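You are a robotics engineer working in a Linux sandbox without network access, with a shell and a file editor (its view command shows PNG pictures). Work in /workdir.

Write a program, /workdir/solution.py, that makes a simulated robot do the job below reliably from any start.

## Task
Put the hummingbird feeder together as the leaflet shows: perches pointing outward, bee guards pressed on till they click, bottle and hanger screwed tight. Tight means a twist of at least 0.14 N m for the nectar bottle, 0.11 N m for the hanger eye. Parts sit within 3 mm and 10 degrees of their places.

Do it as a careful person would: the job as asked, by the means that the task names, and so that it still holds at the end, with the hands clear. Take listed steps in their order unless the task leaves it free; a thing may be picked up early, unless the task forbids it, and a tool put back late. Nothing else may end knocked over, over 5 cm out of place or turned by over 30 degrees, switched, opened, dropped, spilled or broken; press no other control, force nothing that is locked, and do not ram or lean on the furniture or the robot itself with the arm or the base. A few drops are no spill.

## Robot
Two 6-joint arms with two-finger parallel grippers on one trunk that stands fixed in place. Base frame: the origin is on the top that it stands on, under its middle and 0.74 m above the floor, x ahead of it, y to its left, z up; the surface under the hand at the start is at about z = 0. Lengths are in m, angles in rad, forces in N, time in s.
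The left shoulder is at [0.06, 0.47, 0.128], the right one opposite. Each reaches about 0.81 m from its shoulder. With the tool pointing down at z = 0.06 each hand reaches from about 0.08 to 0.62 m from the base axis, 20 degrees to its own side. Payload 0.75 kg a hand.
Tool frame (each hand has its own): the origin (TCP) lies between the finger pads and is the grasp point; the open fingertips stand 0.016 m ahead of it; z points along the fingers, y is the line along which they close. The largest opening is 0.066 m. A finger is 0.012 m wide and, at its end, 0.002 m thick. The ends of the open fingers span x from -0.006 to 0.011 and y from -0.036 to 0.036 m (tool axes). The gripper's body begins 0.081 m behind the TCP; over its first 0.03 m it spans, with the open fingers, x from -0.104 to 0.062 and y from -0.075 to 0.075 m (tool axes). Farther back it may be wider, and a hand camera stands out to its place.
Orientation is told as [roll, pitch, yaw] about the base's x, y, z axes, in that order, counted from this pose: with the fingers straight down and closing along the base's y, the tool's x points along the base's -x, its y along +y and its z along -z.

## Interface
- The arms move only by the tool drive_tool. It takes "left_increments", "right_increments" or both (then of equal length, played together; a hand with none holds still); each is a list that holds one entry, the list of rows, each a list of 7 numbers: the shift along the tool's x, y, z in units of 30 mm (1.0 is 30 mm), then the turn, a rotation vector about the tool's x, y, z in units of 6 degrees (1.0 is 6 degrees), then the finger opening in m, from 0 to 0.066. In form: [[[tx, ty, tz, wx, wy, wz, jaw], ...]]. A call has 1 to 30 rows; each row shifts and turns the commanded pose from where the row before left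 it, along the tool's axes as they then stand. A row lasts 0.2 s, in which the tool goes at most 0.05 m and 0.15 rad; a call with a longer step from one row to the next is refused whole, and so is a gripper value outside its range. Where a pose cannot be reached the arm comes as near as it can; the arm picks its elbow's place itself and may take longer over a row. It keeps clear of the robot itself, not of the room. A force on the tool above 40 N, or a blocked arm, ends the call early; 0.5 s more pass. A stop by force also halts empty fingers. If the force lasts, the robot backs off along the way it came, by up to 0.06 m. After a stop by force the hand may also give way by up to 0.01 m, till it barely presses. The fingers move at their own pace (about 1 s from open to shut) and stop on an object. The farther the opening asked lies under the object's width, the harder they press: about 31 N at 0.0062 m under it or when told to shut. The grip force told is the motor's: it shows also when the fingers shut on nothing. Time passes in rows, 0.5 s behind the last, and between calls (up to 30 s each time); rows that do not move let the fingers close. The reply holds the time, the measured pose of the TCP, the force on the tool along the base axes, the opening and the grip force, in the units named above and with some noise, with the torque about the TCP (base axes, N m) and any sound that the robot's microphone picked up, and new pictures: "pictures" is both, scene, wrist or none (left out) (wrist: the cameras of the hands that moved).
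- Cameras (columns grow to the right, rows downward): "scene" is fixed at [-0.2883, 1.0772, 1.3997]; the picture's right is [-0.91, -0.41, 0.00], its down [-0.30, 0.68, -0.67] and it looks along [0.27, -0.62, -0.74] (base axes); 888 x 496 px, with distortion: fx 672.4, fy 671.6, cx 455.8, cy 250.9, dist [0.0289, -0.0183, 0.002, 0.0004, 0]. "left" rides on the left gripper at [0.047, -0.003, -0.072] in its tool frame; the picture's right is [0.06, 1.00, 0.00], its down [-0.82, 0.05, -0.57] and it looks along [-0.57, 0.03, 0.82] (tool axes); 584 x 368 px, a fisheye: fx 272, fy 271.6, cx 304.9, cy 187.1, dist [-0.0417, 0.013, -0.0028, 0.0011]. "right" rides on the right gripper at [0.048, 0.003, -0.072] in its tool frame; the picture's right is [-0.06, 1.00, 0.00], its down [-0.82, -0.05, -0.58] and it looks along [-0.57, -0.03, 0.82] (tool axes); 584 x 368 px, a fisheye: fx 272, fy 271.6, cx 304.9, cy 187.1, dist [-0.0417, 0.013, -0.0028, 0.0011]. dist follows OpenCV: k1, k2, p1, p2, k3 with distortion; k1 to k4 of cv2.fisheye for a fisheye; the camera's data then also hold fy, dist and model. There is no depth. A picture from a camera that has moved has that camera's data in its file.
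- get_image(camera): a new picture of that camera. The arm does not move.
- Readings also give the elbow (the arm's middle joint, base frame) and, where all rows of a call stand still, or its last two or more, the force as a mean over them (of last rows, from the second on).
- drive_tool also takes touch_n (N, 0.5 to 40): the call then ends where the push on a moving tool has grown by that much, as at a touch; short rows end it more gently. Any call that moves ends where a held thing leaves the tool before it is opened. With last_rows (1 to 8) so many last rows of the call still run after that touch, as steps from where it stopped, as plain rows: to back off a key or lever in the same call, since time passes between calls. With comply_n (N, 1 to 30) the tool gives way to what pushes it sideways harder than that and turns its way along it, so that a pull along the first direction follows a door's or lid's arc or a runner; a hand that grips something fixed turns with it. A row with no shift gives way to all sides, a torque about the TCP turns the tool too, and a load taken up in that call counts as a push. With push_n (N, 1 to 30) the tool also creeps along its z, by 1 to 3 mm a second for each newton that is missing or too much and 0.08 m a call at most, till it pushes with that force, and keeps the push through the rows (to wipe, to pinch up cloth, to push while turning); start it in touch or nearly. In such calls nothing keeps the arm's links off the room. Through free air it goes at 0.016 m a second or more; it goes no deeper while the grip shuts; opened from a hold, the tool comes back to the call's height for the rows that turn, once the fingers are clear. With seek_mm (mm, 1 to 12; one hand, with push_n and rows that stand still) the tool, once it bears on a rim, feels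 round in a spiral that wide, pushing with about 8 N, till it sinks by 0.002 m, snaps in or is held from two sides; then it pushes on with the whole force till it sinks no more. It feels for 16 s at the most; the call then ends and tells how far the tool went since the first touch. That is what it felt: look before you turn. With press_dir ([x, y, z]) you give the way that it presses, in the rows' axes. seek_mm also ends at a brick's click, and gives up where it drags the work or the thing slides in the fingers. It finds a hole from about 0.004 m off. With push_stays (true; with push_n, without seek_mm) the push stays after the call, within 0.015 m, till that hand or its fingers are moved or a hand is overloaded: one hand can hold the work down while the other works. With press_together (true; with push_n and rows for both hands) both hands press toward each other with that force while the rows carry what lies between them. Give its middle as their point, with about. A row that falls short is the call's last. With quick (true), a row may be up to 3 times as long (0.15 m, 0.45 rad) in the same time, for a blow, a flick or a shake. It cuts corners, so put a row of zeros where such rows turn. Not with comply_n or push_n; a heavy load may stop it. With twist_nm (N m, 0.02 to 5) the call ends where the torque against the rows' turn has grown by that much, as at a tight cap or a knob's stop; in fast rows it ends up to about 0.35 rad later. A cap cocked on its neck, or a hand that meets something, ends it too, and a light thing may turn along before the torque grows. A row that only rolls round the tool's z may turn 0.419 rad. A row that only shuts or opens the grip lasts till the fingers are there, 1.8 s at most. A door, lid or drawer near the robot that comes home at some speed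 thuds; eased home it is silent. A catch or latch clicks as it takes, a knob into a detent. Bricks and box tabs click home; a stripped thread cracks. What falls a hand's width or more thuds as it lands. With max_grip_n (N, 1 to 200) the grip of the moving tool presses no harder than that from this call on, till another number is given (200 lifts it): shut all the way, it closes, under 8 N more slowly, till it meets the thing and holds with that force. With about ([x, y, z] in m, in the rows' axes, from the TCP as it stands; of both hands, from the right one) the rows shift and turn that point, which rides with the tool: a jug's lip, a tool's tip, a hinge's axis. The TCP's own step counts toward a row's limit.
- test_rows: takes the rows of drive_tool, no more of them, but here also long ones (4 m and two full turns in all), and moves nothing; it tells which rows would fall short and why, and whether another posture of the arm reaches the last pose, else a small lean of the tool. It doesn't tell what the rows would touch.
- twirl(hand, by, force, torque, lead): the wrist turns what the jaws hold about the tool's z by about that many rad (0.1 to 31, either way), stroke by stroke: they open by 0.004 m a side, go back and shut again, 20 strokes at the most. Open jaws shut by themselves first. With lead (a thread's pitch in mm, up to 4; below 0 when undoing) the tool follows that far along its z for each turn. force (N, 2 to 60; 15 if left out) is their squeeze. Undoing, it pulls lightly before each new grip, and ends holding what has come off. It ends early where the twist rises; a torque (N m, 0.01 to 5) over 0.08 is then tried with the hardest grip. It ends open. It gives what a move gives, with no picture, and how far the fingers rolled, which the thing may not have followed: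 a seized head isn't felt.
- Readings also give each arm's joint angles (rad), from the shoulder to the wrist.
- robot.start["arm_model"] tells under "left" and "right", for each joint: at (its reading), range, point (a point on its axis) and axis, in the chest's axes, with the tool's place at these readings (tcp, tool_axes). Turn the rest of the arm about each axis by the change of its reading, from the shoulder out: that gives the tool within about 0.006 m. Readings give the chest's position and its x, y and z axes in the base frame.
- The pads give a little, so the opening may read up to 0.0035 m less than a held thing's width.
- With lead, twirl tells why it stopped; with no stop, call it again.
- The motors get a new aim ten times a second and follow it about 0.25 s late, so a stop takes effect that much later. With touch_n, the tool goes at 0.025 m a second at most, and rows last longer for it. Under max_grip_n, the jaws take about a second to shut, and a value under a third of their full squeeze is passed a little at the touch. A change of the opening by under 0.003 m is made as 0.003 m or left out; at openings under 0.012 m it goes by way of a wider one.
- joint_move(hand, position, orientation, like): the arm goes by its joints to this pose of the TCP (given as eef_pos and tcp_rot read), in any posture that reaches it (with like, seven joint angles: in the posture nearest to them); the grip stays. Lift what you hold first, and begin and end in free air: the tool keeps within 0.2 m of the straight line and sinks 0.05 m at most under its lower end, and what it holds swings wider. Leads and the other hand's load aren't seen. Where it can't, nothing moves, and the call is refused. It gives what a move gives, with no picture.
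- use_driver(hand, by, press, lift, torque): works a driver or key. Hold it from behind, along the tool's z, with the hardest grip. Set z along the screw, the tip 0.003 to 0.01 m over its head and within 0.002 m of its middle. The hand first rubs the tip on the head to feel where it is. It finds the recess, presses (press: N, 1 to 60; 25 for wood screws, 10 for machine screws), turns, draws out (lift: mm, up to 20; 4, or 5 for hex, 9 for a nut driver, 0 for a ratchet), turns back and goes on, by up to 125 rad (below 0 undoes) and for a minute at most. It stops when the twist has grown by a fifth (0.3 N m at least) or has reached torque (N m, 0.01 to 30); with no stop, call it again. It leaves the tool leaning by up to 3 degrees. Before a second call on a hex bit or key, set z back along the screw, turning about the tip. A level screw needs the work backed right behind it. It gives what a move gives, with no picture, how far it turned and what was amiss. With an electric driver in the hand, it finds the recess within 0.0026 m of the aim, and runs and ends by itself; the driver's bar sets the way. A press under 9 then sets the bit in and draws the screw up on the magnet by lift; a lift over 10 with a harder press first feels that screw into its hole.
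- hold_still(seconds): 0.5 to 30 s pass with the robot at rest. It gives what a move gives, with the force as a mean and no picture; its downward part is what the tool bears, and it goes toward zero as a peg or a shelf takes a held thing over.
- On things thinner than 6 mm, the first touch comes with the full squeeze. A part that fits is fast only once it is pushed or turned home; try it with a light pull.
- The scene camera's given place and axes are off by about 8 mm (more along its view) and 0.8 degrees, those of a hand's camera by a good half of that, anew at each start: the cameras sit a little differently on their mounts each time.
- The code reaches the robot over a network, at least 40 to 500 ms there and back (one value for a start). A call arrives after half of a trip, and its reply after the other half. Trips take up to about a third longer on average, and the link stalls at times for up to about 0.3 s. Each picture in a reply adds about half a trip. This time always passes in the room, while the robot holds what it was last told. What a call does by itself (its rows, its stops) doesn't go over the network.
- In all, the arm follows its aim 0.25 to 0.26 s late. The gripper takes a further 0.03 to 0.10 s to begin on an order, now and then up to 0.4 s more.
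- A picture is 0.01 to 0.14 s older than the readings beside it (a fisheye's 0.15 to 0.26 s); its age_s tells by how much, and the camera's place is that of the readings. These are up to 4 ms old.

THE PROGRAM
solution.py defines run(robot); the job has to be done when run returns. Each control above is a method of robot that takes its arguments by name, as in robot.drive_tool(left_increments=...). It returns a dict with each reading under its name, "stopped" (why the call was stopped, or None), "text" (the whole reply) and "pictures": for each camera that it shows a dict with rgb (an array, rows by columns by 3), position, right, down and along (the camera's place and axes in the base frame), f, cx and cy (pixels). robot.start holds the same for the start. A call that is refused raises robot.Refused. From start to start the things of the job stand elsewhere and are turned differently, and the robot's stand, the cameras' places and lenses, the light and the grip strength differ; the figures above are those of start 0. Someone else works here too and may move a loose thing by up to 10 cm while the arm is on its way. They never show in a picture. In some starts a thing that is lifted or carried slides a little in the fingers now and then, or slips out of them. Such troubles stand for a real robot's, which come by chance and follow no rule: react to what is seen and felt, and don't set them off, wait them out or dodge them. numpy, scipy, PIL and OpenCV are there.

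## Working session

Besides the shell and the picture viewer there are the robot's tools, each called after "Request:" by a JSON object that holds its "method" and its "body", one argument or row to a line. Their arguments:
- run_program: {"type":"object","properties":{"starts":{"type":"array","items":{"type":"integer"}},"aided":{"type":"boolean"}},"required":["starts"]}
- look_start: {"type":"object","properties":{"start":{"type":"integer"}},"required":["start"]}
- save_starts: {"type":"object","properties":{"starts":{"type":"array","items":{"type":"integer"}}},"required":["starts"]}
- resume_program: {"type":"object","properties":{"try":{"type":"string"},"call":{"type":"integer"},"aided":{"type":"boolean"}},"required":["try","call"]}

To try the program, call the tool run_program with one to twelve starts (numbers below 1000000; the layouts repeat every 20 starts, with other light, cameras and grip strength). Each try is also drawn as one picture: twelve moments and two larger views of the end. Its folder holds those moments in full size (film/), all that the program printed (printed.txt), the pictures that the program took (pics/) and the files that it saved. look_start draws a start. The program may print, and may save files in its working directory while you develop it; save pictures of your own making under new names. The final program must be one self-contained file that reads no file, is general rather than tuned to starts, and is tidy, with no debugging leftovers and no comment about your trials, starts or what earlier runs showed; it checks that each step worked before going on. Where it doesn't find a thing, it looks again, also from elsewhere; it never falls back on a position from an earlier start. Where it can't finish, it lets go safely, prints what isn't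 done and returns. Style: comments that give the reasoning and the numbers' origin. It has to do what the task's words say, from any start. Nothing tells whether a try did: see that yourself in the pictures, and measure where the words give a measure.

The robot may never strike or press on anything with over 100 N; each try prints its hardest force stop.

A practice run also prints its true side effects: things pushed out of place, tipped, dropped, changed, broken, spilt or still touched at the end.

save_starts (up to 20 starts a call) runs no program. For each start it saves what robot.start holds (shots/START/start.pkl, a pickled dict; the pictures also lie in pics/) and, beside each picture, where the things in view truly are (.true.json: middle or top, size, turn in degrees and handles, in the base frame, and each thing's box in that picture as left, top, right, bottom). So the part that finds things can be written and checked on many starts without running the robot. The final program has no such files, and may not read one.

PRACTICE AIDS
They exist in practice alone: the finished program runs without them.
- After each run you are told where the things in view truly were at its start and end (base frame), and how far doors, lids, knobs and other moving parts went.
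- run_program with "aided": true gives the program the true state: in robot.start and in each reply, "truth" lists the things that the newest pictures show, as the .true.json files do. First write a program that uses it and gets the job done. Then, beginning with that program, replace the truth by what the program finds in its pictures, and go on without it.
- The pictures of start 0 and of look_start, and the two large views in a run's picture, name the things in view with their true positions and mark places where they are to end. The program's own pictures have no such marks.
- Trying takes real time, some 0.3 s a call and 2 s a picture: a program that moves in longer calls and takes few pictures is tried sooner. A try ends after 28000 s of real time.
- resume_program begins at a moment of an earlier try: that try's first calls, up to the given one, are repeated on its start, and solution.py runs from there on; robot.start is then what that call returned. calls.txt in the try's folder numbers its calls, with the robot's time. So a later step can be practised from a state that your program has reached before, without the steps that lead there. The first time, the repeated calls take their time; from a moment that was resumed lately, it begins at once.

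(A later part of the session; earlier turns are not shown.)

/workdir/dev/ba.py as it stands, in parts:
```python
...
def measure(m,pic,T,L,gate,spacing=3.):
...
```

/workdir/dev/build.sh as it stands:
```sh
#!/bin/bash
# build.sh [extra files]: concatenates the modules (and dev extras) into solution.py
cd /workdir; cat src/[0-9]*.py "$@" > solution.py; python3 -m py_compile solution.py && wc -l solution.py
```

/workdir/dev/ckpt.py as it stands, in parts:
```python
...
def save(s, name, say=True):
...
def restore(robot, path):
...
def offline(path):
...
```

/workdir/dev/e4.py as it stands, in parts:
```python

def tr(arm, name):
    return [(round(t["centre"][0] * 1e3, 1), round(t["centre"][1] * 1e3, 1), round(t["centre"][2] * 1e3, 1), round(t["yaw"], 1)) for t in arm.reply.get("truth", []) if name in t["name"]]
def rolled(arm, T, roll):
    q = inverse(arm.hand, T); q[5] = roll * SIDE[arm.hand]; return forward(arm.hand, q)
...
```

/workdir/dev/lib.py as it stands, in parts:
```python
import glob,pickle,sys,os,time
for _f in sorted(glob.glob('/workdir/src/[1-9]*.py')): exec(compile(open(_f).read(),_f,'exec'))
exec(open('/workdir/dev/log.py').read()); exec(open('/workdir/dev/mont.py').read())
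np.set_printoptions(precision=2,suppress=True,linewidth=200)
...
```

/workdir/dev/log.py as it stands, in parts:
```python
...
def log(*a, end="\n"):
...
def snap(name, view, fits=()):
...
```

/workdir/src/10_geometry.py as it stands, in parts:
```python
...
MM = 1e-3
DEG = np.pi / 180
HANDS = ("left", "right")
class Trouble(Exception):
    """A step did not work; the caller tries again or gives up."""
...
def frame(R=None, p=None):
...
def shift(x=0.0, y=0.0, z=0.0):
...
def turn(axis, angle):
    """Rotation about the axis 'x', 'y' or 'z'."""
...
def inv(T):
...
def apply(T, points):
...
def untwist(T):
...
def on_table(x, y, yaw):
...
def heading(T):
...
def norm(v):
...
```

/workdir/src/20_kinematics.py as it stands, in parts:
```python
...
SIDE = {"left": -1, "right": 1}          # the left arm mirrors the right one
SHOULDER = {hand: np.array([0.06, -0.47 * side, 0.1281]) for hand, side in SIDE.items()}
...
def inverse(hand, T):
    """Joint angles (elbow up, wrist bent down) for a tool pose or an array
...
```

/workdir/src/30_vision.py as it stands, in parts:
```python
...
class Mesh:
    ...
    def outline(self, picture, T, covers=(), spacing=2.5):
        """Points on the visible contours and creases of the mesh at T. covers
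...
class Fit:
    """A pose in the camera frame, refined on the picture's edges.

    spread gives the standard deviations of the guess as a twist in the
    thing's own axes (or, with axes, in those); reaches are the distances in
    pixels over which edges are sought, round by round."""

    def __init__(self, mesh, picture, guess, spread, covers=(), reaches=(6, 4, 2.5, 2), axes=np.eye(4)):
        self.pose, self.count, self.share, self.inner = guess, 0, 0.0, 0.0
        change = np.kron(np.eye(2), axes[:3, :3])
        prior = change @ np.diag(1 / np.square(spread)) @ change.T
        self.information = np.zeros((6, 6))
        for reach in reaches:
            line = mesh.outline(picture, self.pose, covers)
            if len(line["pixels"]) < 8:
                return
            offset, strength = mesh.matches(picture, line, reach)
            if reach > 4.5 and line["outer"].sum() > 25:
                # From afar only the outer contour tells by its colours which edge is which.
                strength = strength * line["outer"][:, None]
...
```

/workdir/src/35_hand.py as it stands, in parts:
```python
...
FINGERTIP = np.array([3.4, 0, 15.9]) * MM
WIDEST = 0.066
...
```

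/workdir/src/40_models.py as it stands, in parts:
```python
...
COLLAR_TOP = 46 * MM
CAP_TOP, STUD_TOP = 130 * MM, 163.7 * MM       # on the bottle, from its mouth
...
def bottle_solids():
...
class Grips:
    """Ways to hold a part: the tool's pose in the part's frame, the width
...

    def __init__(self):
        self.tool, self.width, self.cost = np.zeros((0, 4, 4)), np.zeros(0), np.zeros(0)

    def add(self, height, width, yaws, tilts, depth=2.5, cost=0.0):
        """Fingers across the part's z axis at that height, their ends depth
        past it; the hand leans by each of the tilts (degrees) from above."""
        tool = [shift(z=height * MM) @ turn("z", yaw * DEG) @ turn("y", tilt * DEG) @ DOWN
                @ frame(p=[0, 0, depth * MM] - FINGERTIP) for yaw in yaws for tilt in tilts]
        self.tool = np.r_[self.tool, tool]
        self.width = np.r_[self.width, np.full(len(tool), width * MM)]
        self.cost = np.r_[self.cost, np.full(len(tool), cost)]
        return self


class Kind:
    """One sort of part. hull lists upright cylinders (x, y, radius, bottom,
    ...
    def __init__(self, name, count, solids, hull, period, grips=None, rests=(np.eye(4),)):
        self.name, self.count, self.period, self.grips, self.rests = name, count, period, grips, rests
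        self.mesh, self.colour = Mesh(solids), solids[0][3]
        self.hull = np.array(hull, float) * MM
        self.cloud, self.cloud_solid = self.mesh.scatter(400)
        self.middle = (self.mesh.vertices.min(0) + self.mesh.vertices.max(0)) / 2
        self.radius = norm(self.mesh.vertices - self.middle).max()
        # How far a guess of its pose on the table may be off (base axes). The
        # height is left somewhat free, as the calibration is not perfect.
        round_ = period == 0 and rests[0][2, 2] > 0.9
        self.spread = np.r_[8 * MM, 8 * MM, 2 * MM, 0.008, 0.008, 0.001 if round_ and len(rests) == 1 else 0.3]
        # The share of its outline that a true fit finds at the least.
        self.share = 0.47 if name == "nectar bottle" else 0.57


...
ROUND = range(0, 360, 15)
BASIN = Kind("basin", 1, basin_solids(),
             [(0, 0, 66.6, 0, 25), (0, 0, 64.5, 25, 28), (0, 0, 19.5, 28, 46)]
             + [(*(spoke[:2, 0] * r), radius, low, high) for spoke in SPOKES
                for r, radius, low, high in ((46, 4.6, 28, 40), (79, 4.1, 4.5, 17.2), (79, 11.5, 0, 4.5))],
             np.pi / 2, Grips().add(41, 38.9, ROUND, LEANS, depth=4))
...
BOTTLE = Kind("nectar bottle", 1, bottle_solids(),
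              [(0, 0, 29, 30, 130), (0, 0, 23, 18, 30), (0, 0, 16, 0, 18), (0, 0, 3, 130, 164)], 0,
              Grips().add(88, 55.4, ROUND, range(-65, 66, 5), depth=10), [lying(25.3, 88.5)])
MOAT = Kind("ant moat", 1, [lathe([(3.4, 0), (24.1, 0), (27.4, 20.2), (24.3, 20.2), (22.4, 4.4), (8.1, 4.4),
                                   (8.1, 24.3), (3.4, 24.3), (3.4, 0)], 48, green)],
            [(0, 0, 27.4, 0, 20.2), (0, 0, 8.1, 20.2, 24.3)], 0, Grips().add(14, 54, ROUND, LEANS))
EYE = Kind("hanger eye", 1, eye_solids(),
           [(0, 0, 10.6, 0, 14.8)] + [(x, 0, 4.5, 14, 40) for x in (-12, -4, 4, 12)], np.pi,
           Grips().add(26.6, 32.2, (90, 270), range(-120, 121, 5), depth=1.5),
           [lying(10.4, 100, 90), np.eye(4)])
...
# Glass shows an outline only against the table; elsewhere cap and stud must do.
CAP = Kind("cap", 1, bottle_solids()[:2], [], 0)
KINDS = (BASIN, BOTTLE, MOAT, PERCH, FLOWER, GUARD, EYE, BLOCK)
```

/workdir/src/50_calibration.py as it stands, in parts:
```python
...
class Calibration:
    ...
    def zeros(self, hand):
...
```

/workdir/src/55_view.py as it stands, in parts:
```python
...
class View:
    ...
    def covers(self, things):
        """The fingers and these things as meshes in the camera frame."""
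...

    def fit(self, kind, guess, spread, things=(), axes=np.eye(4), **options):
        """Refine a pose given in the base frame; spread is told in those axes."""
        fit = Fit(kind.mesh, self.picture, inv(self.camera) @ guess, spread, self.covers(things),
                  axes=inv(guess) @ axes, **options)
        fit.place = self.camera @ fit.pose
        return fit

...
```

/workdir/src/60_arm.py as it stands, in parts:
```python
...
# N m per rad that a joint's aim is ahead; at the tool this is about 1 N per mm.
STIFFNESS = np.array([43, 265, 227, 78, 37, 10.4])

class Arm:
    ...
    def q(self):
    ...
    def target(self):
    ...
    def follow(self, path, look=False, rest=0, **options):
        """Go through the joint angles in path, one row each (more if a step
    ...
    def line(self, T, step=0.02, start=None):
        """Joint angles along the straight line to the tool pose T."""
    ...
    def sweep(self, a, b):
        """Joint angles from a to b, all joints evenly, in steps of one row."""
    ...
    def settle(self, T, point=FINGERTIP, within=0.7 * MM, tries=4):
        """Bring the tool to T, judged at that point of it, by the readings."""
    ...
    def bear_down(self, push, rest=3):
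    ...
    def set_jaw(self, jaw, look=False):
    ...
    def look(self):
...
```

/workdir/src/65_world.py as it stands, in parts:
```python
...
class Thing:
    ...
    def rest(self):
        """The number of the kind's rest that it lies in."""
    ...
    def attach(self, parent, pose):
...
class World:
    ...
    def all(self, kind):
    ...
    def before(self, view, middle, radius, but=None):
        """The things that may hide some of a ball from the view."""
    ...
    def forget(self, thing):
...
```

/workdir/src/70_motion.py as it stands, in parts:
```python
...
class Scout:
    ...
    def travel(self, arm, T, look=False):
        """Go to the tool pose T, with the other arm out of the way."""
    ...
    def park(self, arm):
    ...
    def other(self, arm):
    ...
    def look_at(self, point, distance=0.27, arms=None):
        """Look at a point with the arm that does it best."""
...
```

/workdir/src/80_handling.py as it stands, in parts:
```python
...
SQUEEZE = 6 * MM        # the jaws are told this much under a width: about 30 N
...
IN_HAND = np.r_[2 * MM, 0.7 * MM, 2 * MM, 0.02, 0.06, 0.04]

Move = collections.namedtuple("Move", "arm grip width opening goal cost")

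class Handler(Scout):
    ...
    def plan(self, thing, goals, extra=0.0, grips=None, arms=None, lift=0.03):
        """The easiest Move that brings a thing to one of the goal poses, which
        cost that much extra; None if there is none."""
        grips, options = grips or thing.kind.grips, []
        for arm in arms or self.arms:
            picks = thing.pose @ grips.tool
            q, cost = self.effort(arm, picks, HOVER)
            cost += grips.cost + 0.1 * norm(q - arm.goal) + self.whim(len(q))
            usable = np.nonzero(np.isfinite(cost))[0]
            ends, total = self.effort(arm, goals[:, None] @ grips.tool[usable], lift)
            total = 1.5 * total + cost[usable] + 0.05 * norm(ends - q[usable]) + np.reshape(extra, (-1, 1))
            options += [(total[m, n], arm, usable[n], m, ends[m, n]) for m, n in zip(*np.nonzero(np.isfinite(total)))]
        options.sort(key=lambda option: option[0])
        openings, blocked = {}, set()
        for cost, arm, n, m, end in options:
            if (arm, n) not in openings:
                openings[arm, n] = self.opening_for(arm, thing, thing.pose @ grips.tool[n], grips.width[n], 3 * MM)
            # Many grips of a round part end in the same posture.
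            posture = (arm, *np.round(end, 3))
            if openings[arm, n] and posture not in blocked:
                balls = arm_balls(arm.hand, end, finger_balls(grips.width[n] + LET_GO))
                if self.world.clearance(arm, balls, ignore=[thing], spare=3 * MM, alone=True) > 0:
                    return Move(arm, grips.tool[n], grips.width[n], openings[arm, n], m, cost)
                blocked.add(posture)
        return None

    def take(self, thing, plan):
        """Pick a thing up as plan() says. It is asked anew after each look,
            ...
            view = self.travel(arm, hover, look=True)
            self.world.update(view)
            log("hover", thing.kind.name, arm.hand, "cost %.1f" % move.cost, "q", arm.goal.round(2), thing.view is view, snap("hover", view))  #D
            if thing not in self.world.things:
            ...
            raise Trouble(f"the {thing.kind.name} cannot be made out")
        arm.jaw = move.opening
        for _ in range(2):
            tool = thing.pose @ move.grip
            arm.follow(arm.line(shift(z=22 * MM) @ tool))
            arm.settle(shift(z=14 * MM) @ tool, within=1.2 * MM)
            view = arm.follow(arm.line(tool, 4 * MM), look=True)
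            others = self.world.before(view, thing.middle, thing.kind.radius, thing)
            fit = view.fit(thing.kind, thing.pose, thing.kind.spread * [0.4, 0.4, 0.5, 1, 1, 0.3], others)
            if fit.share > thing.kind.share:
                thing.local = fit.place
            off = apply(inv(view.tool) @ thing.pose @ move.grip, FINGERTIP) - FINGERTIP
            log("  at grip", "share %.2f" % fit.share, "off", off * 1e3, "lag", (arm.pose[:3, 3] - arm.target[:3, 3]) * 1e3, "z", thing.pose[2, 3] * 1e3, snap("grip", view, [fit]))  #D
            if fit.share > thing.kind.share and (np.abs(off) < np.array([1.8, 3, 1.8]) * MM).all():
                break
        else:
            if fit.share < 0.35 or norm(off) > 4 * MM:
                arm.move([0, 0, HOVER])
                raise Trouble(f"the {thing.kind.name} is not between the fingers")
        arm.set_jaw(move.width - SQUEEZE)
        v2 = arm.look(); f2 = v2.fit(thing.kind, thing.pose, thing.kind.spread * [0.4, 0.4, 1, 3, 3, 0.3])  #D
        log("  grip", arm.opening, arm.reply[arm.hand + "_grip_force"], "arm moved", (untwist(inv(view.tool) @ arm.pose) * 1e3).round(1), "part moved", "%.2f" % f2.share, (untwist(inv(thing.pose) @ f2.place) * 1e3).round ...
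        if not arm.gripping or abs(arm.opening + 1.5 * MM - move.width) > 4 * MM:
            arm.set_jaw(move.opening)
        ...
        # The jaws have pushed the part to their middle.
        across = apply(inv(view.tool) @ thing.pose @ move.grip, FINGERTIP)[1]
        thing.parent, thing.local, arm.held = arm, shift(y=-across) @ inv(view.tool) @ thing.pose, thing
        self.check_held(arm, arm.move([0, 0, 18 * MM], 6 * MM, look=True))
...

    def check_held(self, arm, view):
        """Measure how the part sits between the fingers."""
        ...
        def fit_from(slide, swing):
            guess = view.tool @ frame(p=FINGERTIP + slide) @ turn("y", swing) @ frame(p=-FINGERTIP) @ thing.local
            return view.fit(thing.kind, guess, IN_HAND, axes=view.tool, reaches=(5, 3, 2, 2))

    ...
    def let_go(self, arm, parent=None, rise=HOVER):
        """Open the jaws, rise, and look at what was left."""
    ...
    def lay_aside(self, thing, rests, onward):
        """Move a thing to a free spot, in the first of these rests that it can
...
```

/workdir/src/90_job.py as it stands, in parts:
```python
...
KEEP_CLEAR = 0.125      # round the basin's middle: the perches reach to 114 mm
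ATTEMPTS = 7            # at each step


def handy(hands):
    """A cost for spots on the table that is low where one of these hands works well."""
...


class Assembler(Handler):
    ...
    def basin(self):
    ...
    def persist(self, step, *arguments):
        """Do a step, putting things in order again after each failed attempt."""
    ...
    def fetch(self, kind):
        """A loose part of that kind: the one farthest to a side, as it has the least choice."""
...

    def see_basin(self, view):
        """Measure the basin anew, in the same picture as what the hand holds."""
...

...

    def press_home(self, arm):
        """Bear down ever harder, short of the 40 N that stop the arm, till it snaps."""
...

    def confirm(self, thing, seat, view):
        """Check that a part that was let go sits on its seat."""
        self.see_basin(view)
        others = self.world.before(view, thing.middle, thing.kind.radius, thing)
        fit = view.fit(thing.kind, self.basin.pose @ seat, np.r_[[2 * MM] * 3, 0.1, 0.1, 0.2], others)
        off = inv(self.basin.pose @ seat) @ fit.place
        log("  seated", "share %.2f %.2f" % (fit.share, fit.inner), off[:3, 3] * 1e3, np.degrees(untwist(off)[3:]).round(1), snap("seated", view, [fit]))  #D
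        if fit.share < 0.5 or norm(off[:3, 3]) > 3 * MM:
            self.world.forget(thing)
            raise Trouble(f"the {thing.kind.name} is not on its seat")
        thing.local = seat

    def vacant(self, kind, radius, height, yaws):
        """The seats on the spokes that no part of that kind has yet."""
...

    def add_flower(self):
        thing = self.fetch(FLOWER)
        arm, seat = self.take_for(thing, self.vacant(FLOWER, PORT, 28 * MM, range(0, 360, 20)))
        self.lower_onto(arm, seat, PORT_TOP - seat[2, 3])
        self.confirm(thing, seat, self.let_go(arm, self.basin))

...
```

```bash
cd /workdir
python3 - <<'E'
import re
def sub(f,*pairs):
    p='/workdir/src/'+f; s=open(p).read()
    for a,b in zip(pairs[::2],pairs[1::2]):
        assert a in s,(f,a); s=s.replace(a,b)
    open(p,'w').write(s)
open('/workdir/dev/sub.py','w').write('''def sub(f,*pairs):
    import glob
    p=f if f.startswith('/') else glob.glob('/workdir/src/'+f+'*')[0]; s=open(p).read()
    for a,b in zip(pairs[::2],pairs[1::2]):
        if isinstance(a,tuple):
            i=s.index(a[0]); j=s.index(a[1],i) if a[1] else len(s); s=s[:i]+b+s[j:]
        else:
            assert a in s,(f,a); s=s.replace(a,b)
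    open(p,'w').write(s)
''')
exec(open('/workdir/dev/sub.py').read())
sub('30','''    spread gives the standard deviations of the guess as a twist in the
    thing's own axes (or, with axes, in those); reaches''','''    spread gives the standard deviations of the guess as a twist in the frame
    axes, which is told in the thing's own; reaches''',
'''        change = np.kron(np.eye(2), axes[:3, :3])
''','''        change = np.kron(np.eye(2), axes[:3, :3])
        change[3:, :3] = np.cross(axes[:3, 3], axes[:3, :3].T).T
''')
sub('55','''axes=np.eye(4), **options):
        """Refine a pose given in the base frame; spread is told in those axes."""
''','''axes=None, **options):
        """Refine a pose given in the base frame. spread is told in the frame
        axes, or else along the base's axes and about the thing's middle."""
        axes = frame(p=apply(guess, kind.middle)) if axes is None else axes
''')
sub('60','37, 10.4]','37, 25]')
sub('40','''    def __init__(self):
        self.tool, self.width, self.cost = np.zeros((0, 4, 4)), np.zeros(0), np.zeros(0)
''','''    def __init__(self, centred=False):
        """centred: the part is to lie on the hand's roll axis, for screwing."""
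        self.tool, self.width, self.cost = np.zeros((0, 4, 4)), np.zeros(0), np.zeros(0)
        self.pinch = FINGERTIP * [0.25 if centred else 1, 1, 1]
        self.within = np.array([0.8 if centred else 1.8, 2.5, 1.8]) * MM
''','@ frame(p=[0, 0, depth * MM] - FINGERTIP)','@ frame(p=[0, 0, depth * MM] - self.pinch)',
'''        self.mesh, self.colour = Mesh(solids), solids[0][3]
''','''        self.mesh, self.colour = Mesh(solids), solids[0][3]
        self.close = self       # what of it is fitted from close by
''','CAP = Kind("cap", 1, bottle_solids()[:2], [], 0)\n','''BOTTLE.close = Kind("cap", 1, bottle_solids()[:2], [], 0)
BY_CAP = Grips(centred=True).add(121, 56.8, ROUND, [0], depth=4)
BY_NUT = Grips(centred=True).add(4, 19.6, (0, 180), [0], depth=0)
''')
sub('80','"arm grip width opening goal cost"','"arm grip width opening within goal cost"','openings[arm, n], m, cost)','openings[arm, n], grips.within, m, cost)',
('        arm.jaw = move.opening\n        for _ in range(2):','        else:\n            if fit.share < 0.35'),'''        arm.jaw = move.opening
        arm.follow(arm.line(shift(z=20 * MM) @ thing.pose @ move.grip))
        arm.settle(shift(z=12 * MM) @ thing.pose @ move.grip, within=1.5 * MM)
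        # Each picture starts from the same guess, lest errors add up.
        guess, spread = thing.pose, thing.kind.spread * [0.4, 0.4, 0.5, 1, 1, 0.3]
        for _ in range(3):
            arm.settle(thing.pose @ move.grip, within=0.7 * move.within[0], tries=3)
            view = arm.follow([], look=True)
            others = self.world.before(view, thing.middle, thing.kind.radius, thing)
            fit = view.fit(thing.kind.close, guess, spread, others)
            if fit.share > thing.kind.share:
                thing.local = fit.place
            off = apply(inv(view.tool) @ thing.pose @ move.grip, FINGERTIP) - FINGERTIP
            log("  at grip", "share %.2f" % fit.share, "off", off * 1e3, "lag", (arm.pose[:3, 3] - arm.target[:3, 3]) * 1e3, "z %.1f" % ((thing.pose - thing.levelled)[2, 3] * 1e3), snap("grip", view, [fit]))  #D
            if fit.share > thing.kind.share and (np.abs(off) < move.within).all():
                break
''',
('        v2 = arm.look()','        if not arm.gripping or abs'),'''        log("  grip", arm.opening, arm.reply[arm.hand + "_grip_force"])  #D
''',
'view.fit(thing.kind, guess, IN_HAND, axes=view.tool, reaches=(5, 3, 2, 2))','view.fit(thing.kind.close, guess, IN_HAND, axes=view.tool @ frame(p=FINGERTIP), reaches=(5, 3, 2, 2))',
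'''thing.parent, thing.local, arm.held = arm, shift(y=-across) @ inv(view.tool) @ thing.pose, thing''','''thing.parent, thing.local, arm.held = arm, shift(y=-across) @ inv(arm.pose) @ thing.pose, thing''',
'across = apply(inv(view.tool) @ thing.pose','across = apply(inv(arm.pose) @ thing.pose')
sub('90',('    def see_basin(','    def press_home('),'''    def measure(self, thing, view):
        """Measure the basin or a part on it anew, so that it is known in the
        same picture as what the hand holds. False if too little of it shows."""
        shape, pose = thing.kind.close, thing.pose
        others = self.world.before(view, apply(pose, shape.middle), shape.radius, thing)
        middle = frame(p=apply(pose, shape.middle))
        upright = middle @ turn("z", heading(pose)) @ frame(p=-shape.middle)
        first = thing.levelled if thing is self.basin else upright
        spread = np.r_[4 * MM, 4 * MM, 3 * MM, 0.01, 0.01, {BASIN: 0.04, EYE: 0.2}.get(thing.kind, 0.001)]
        fits = []
        for guess in [first, pose] + [frame(p=sign * 4 * MM * axis) @ first for axis in np.eye(3) for sign in (1, -1)]:
            fits.append(view.fit(shape, guess, spread, others, reaches=(10, 7, 5, 3, 2, 2)))
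            if fits[-1].share > 0.78:
                break
        fit = max(fits, key=lambda fit: fit.share + fit.inner / 2)
        log("  see", thing.kind.name, "share %.2f %.2f n %d tries %d" % (fit.share, fit.inner, fit.count, len(fits)), "z %.1f" % (fit.place[2, 3] * 1e3), "tilt", (fit.place[2, :2] * 1e3).round(), "d", (apply(fit.place, shape.middle) - middle[:3, 3]).round(4) * 1e3, snap("see", view, [fit]))  #D
        if len(shape.mesh.outline(view.picture, inv(view.camera) @ pose, view.covers(others))["pixels"]) < 70:
            return False
        if fit.share < 0.5:
            raise Trouble(f"the {thing.kind.name} is not where it was")
        thing.attach(thing.parent, fit.place)
        return True

    def take_for(self, thing, base, seats, **options):
        """Take a part so that it can be put on one of the seats of base. If it
        lies out of that hand's reach or on a wrong side, it is first laid elsewhere."""
        def plan():
            return self.plan(thing, base.pose @ seats, **options)

        for _ in range(3):
            move = plan()
            if move and move.cost < 10:
                break
            points = (base.pose @ seats)[:, :2, 3]
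            hand = min(HANDS, key=lambda hand: norm(points - SHOULDER[hand][:2]).min() + 0.02 * (hand == "left"))
            self.lay_aside(thing, sorted(thing.kind.rests, key=lambda rest: -rest[2, 2] * (thing.kind is not BOTTLE)), handy([hand]))
        move = self.take(thing, plan)
        return move.arm, seats[move.goal]

    def line_up(self, arm, base, seat, entry, aside=0.0):
        """Bring the held part over its seat, just clear of what it goes onto,
        and return the tool's pose with the part home. The first look is taken
        that far aside, so that the part does not hide the seat."""
        thing = arm.held

        def home():
            return base.pose @ seat @ inv(thing.local)

        view = self.travel(arm, shift(z=entry + 16 * MM) @ home() @ shift(-aside), look=True)
        for attempt in range(6):
            self.check_held(arm, view)
            if not (attempt and aside):
                self.measure(base, view)
            off = (inv(base.pose @ seat) @ thing.pose)[:3, 3]
            log("  line up", off * 1e3)  #D
            if attempt and norm(off[:2]) < (0.35 + 0.1 * attempt) * MM:
                break
            arm.follow(arm.line(shift(z=entry + 11 * MM) @ home(), 0.01))
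            arm.settle(shift(z=entry + 3 * MM) @ home(), thing.local[:3, 3], 0.4 * MM)
            view = arm.follow([], look=True)
        return home()

    def lower_onto(self, arm, base, seat, entry, short=0.0, grope=0.7 * MM, aside=0.0):
        """Slide the held part down to its seat, or to that much above it.
        Where it stands on the rim instead, places that far round are tried."""
        for attempt in range(7):
            tried = shift(*(grope * (attempt > 1) * turn("z", 2.4 * attempt)[:3, 0])) @ seat
            home = self.line_up(arm, base, tried, entry, aside)
            for height in (entry - 6 * MM, short - 2 * MM):
                arm.follow(arm.line(shift(z=height) @ home, 2 * MM), rest=3)
                above = arm.pose[2, 3] - home[2, 3]
                log("  down", (arm.pose[:3, 3] - home[:3, 3]) * 1e3, arm.reply[arm.hand + "_wrist_force"])  #D
                if above > max(height, short) + 3.2 * MM:
                    break
            else:
                return
            log("  BLOCKED")  #D
            arm.follow(arm.line(shift(z=entry + 14 * MM) @ home, 4 * MM))
        raise Trouble(f"the {arm.held.kind.name} does not go on")

''',
('    def confirm(','    def vacant('),'''    def confirm(self, thing, seat, view):
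        """Check that a part that was let go sits on its seat."""
        self.measure(self.basin, view)
        others = self.world.before(view, thing.middle, thing.kind.radius, thing)
        fit = view.fit(thing.kind, thing.parent.pose @ seat, np.r_[[2 * MM] * 3, 0.1, 0.1, 0.2], others)
        off = inv(thing.parent.pose @ seat) @ fit.place
        log("  seated", "share %.2f %.2f" % (fit.share, fit.inner), off[:3, 3] * 1e3, np.degrees(untwist(off)[3:]).round(1), snap("seated", view, [fit]))  #D
        if fit.share < 0.5 or norm(off[:3, 3]) > 3 * MM:
            self.world.forget(thing)
            raise Trouble(f"the {thing.kind.name} is not on its seat")
        thing.local = seat

''','self.take_for(thing, self.vacant','self.take_for(thing, self.basin, self.vacant','self.lower_onto(arm, seat','self.lower_onto(arm, self.basin, seat')
s=open('/workdir/src/90_job.py').read()+'''
    def stand_bottle(self):
        """Stand the bottle on the start of the collar's thread."""
        bottle = self.fetch(BOTTLE)
        # The hand that holds the bottle cannot see the collar, so it looks before.
        self.measure(self.basin, self.look_at(self.basin.middle, 0.18, self.arms[1:]))
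        arm, seat = self.take_for(bottle, self.basin, spun(BOTTLE_LOOSE))
        self.lower_onto(arm, self.basin, seat, COLLAR_TOP - BOTTLE_LOOSE, grope=2.8 * MM)
        self.let_go(arm, self.basin)

    def roll_start(self, arm, pose, grips):
        """The grip on an upright part that leaves the wrist the longest way clockwise."""
        tools = on_table(*pose[:2, 3], heading(pose)) @ shift(z=pose[2, 3]) @ grips.tool
        roll = SIDE[arm.hand] * inverse(arm.hand, tools)[:, 5]
        if np.isnan(roll).all():
            raise Trouble(f"the {arm.hand} arm cannot reach the top of the feeder")
        return tools[np.argmin(np.where(roll > -ROLL, roll, np.inf))]

    def regrip(self, arm, thing, grips):
        """Open, go back and take a part that stands on its thread anew."""
        arm.jaw = min(grips.width[0] + 0.028, WIDEST)
        if norm((inv(thing.pose) @ arm.pose)[:2, 3]) > 0.01:
            self.measure(thing, self.travel(arm, shift(z=0.04) @ self.roll_start(arm, thing.pose, grips), look=True))
        tool = self.roll_start(arm, thing.pose, grips)
        arm.follow(arm.sweep(arm.goal, inverse(arm.hand, shift(z=8 * MM) @ tool)))
        arm.settle(shift(z=5 * MM) @ tool, np.zeros(3), 1.5 * MM)
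        self.measure(thing, arm.follow([], look=True))
        arm.settle(self.roll_start(arm, thing.pose, grips), np.zeros(3), 0.7 * MM)
        arm.set_jaw(grips.width[0] - SQUEEZE)
        log("  regrip", arm.opening, arm.reply[arm.hand + "_grip_force"], (inv(arm.pose) @ thing.pose)[:3, 3] * 1e3)  #D
        if not arm.gripping or abs(arm.opening + 1.5 * MM - grips.width[0]) > 4 * MM:
            arm.set_jaw(WIDEST)
            raise Trouble(f"the grip on the {thing.kind.name} failed")

    def stroke(self, arm, thing, twists, more):
        """Turn the gripped part clockwise as far as the wrist goes, or till the
        twist is that much over what it was running free: then True."""
        def roll(angle, count=1):
            arm.follow(arm.goal + np.outer(np.arange(1, count + 1), [0, 0, 0, 0, 0, SIDE[arm.hand] * angle]), rest=2)
            # The thread draws the hand down; the push is to stay the same.
            arm.follow(arm.line(shift(z=min(arm.pose[2, 3] - arm.target[2, 3], 0)) @ arm.target))
            log("    roll %.2f z %.1f tq %.2f lag %.0f" % (arm.goal[5], arm.pose[2, 3] * 1e3, twist_now(), (arm.goal - arm.q)[5] * 1e3), tr(arm, thing.kind.name), tr(arm, "basin"))  #D
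            return twist_now()

        def twist_now():
            return arm.reply[arm.hand + "_wrist_torque"][2]

        grasp = inv(arm.pose) @ thing.pose
        # The push holds the basin on the table: it slips at about 0.03 N m per N.
        arm.bear_down(14)
        rise, high = 0.0, 0
        while SIDE[arm.hand] * arm.goal[5] < ROLL - 0.05 and high < 3:
            room = ROLL - SIDE[arm.hand] * arm.goal[5]
            if rise > 0.1 and arm.push < 18:
                arm.bear_down(18)
            twists.append(roll(min(room, 0.42) / 3, 3) if rise < 0.1 else roll(0.012 if rise > more else 0.05))
            rise = twists[-1] - min(np.median(twists[:8]), 0.16)
            high = high + 1 if rise > more else 0
        arm.follow([np.r_[arm.goal[:5], arm.q[5]]])
        arm.bear_down(0)
        thing.attach(thing.parent, arm.pose @ grasp)
        arm.set_jaw(min(arm.opening + 0.028, WIDEST))
        return high == 3

    def screw(self, arm, thing, grips, more, strokes):
        """Screw a part down, stroke by stroke, till it is tight."""
        twists = []
        for _ in range(strokes):
            if not arm.gripping:
                self.regrip(arm, thing, grips)
            if self.stroke(arm, thing, twists, more):
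                break
        else:
            raise Trouble(f"the {thing.kind.name} does not come tight")
        return arm.move([0, 0, 0.035], look=True)

    def tighten_bottle(self):
        bottle = self.world.all(BOTTLE)[0]
        arm = min(self.arms, key=lambda arm: norm(bottle.pose[:2, 3] - SHOULDER[arm.hand][:2]) + 0.02 * (arm.hand == "left"))
        self.park(self.other(arm))
        view = self.screw(arm, bottle, BY_CAP, 0.25, 6)
        self.measure(self.basin, view)
        self.measure(bottle, view)
        log("bottle at", bottle.local[:3, 3] * 1e3)  #D

    def add_moat(self):
        moat, bottle = self.fetch(MOAT), self.world.all(BOTTLE)[0]
        arm, seat = self.take_for(moat, bottle, spun(CAP_TOP), lift=STUD_TOP - CAP_TOP + 0.02)
        self.lower_onto(arm, bottle, seat, STUD_TOP - CAP_TOP, aside=0.028)
        self.confirm(moat, seat, self.let_go(arm, bottle, rise=0.03))

    def add_eye(self):
        eye, moat = self.fetch(EYE), self.world.all(MOAT)[0]
        arm, _ = self.take_for(eye, moat, spun(BOSS_TOP + 8 * MM), grips=BY_NUT, lift=0.02)
        seats = spun(BOSS_TOP + 7 * MM)
        roll = SIDE[arm.hand] * inverse(arm.hand, moat.pose @ seats @ inv(eye.local))[:, 5]
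        seat = seats[np.argmin(np.where(roll > -ROLL, roll, np.inf))]
        home = self.line_up(arm, moat, seat, 3 * MM)
        for z in (2, 0, -2, -4):  #D
            arm.follow(arm.line(shift(z=z * MM) @ home, 1 * MM), rest=3)  #D
            log("  down", z, (arm.pose[:3, 3] - home[:3, 3]) * 1e3, arm.reply[arm.hand + "_wrist_force"])  #D
        save(self, "eyeon")  #D
        eye.attach(moat, eye.pose)
        arm.held = None
        view = self.screw(arm, eye, BY_NUT, 0.2, 24)
        self.measure(moat, view)
        self.measure(eye, view)
        log("eye at", eye.local[:3, 3] * 1e3)  #D
'''
s=s.replace('''def handy(hands):''','''ROLL = 2.8              # the wrist's way to either side in a stroke
BOTTLE_LOOSE, BOTTLE_HOME = 40 * MM, 32 * MM    # its mouth's height before and after screwing
BOSS_TOP = 24.3 * MM    # on the moat


def spun(height):
    """A seat on the axis of a round part, at every turn."""
    return np.array([shift(z=height) @ turn("z", yaw * DEG) for yaw in ROUND])


def handy(hands):''').replace("at each step\n\n\nROLL","at each step\nROLL")
open('/workdir/src/90_job.py','w').write(s)
s=open('/workdir/dev/log.py').read()+'''def tr(arm, name):
    return " ".join("(%.0f %.0f %.0f %.0f)" % (*np.array(t["centre"]) * 1e3, t["yaw"]) for t in arm.reply.get("truth", []) if name in t["name"])
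'''
open('/workdir/dev/log.py','w').write(s)
E
cat > dev/e3.py <<'E'

def run(robot):
    s = restore(robot, "/workdir/runs/015_start1/perches.pkl")
    try:
        for step in (s.stand_bottle, s.tighten_bottle, s.add_moat, s.add_eye):
            s.persist(step); save(s, step.__name__)
    except Exception:
        print(traceback.format_exc()[-500:]); save(s, "fail")
E
sed -i 's/^ATTEMPTS = 7 /ATTEMPTS = 2 /' src/90_job.py
dev/build.sh dev/log.py dev/ckpt.py dev/e3.py; cat > dev/t20.py <<'E'
exec(open('/workdir/dev/lib.py').read())
s=offline('runs/017_start1/screwed.pkl'); b=s.world.all(BOTTLE)[0]; b.local=shift(z=.032)
m=s.world.all(MOAT)[0]; e=s.world.all(EYE)[0]
print(s.plan(m,b.pose@spun(CAP_TOP),lift=.054)[2:])
m.parent,m.local=b,shift(z=CAP_TOP)
print(s.plan(e,m.pose@spun(BOSS_TOP+.008),grips=BY_NUT,lift=.02))
g=np.array([on_table(.45,-.36,y*DEG) for y in ROUND]); mv=s.plan(e,g); print(mv[2:], np.degrees(np.arccos(-(e.pose@mv.grip)[2,2])),(e.pose@mv.grip)[2,0])
e.local=g[0]; print(s.plan(e,m.pose@spun(BOSS_TOP+.008),grips=BY_NUT,lift=.02)[2:])
E
python3 dev/t20.py
```

```text
1986 solution.py
(np.float64(0.054), 0.066, array([0., 0., 0.]), np.int64(23), np.float64(0.12574602076512814))
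None
(np.float64(0.032200000000000006), np.float64(0.05820000000000001), array([0., 0., 0.]), np.int64(14), np.float64(6.288839841196568)) 40.03156997089802 0.6432095335175456
(np.float64(0.019600000000000003), np.float64(0.0456), array([0., 0., 0.]), np.int64(1), np.float64(0.2544261213289737))
```

```bash
cd /workdir && ls && wc -l src/* && cat dev/e3.py
```

```text
__pycache__
dev
pics
runs
shots
solution.py
src
start0
   83 src/10_geometry.py
   75 src/20_kinematics.py
  276 src/30_vision.py
   54 src/35_hand.py
  145 src/40_models.py
   87 src/50_calibration.py
  106 src/55_view.py
  169 src/60_arm.py
  173 src/65_world.py
  196 src/70_motion.py
  210 src/80_handling.py
  334 src/90_job.py
 1908 total

def run(robot):
    s = restore(robot, "/workdir/runs/015_start1/perches.pkl")
    try:
        for step in (s.stand_bottle, s.tighten_bottle, s.add_moat, s.add_eye):
            s.persist(step); save(s, step.__name__)
    except Exception:
        print(traceback.format_exc()[-500:]); save(s, "fail")
```

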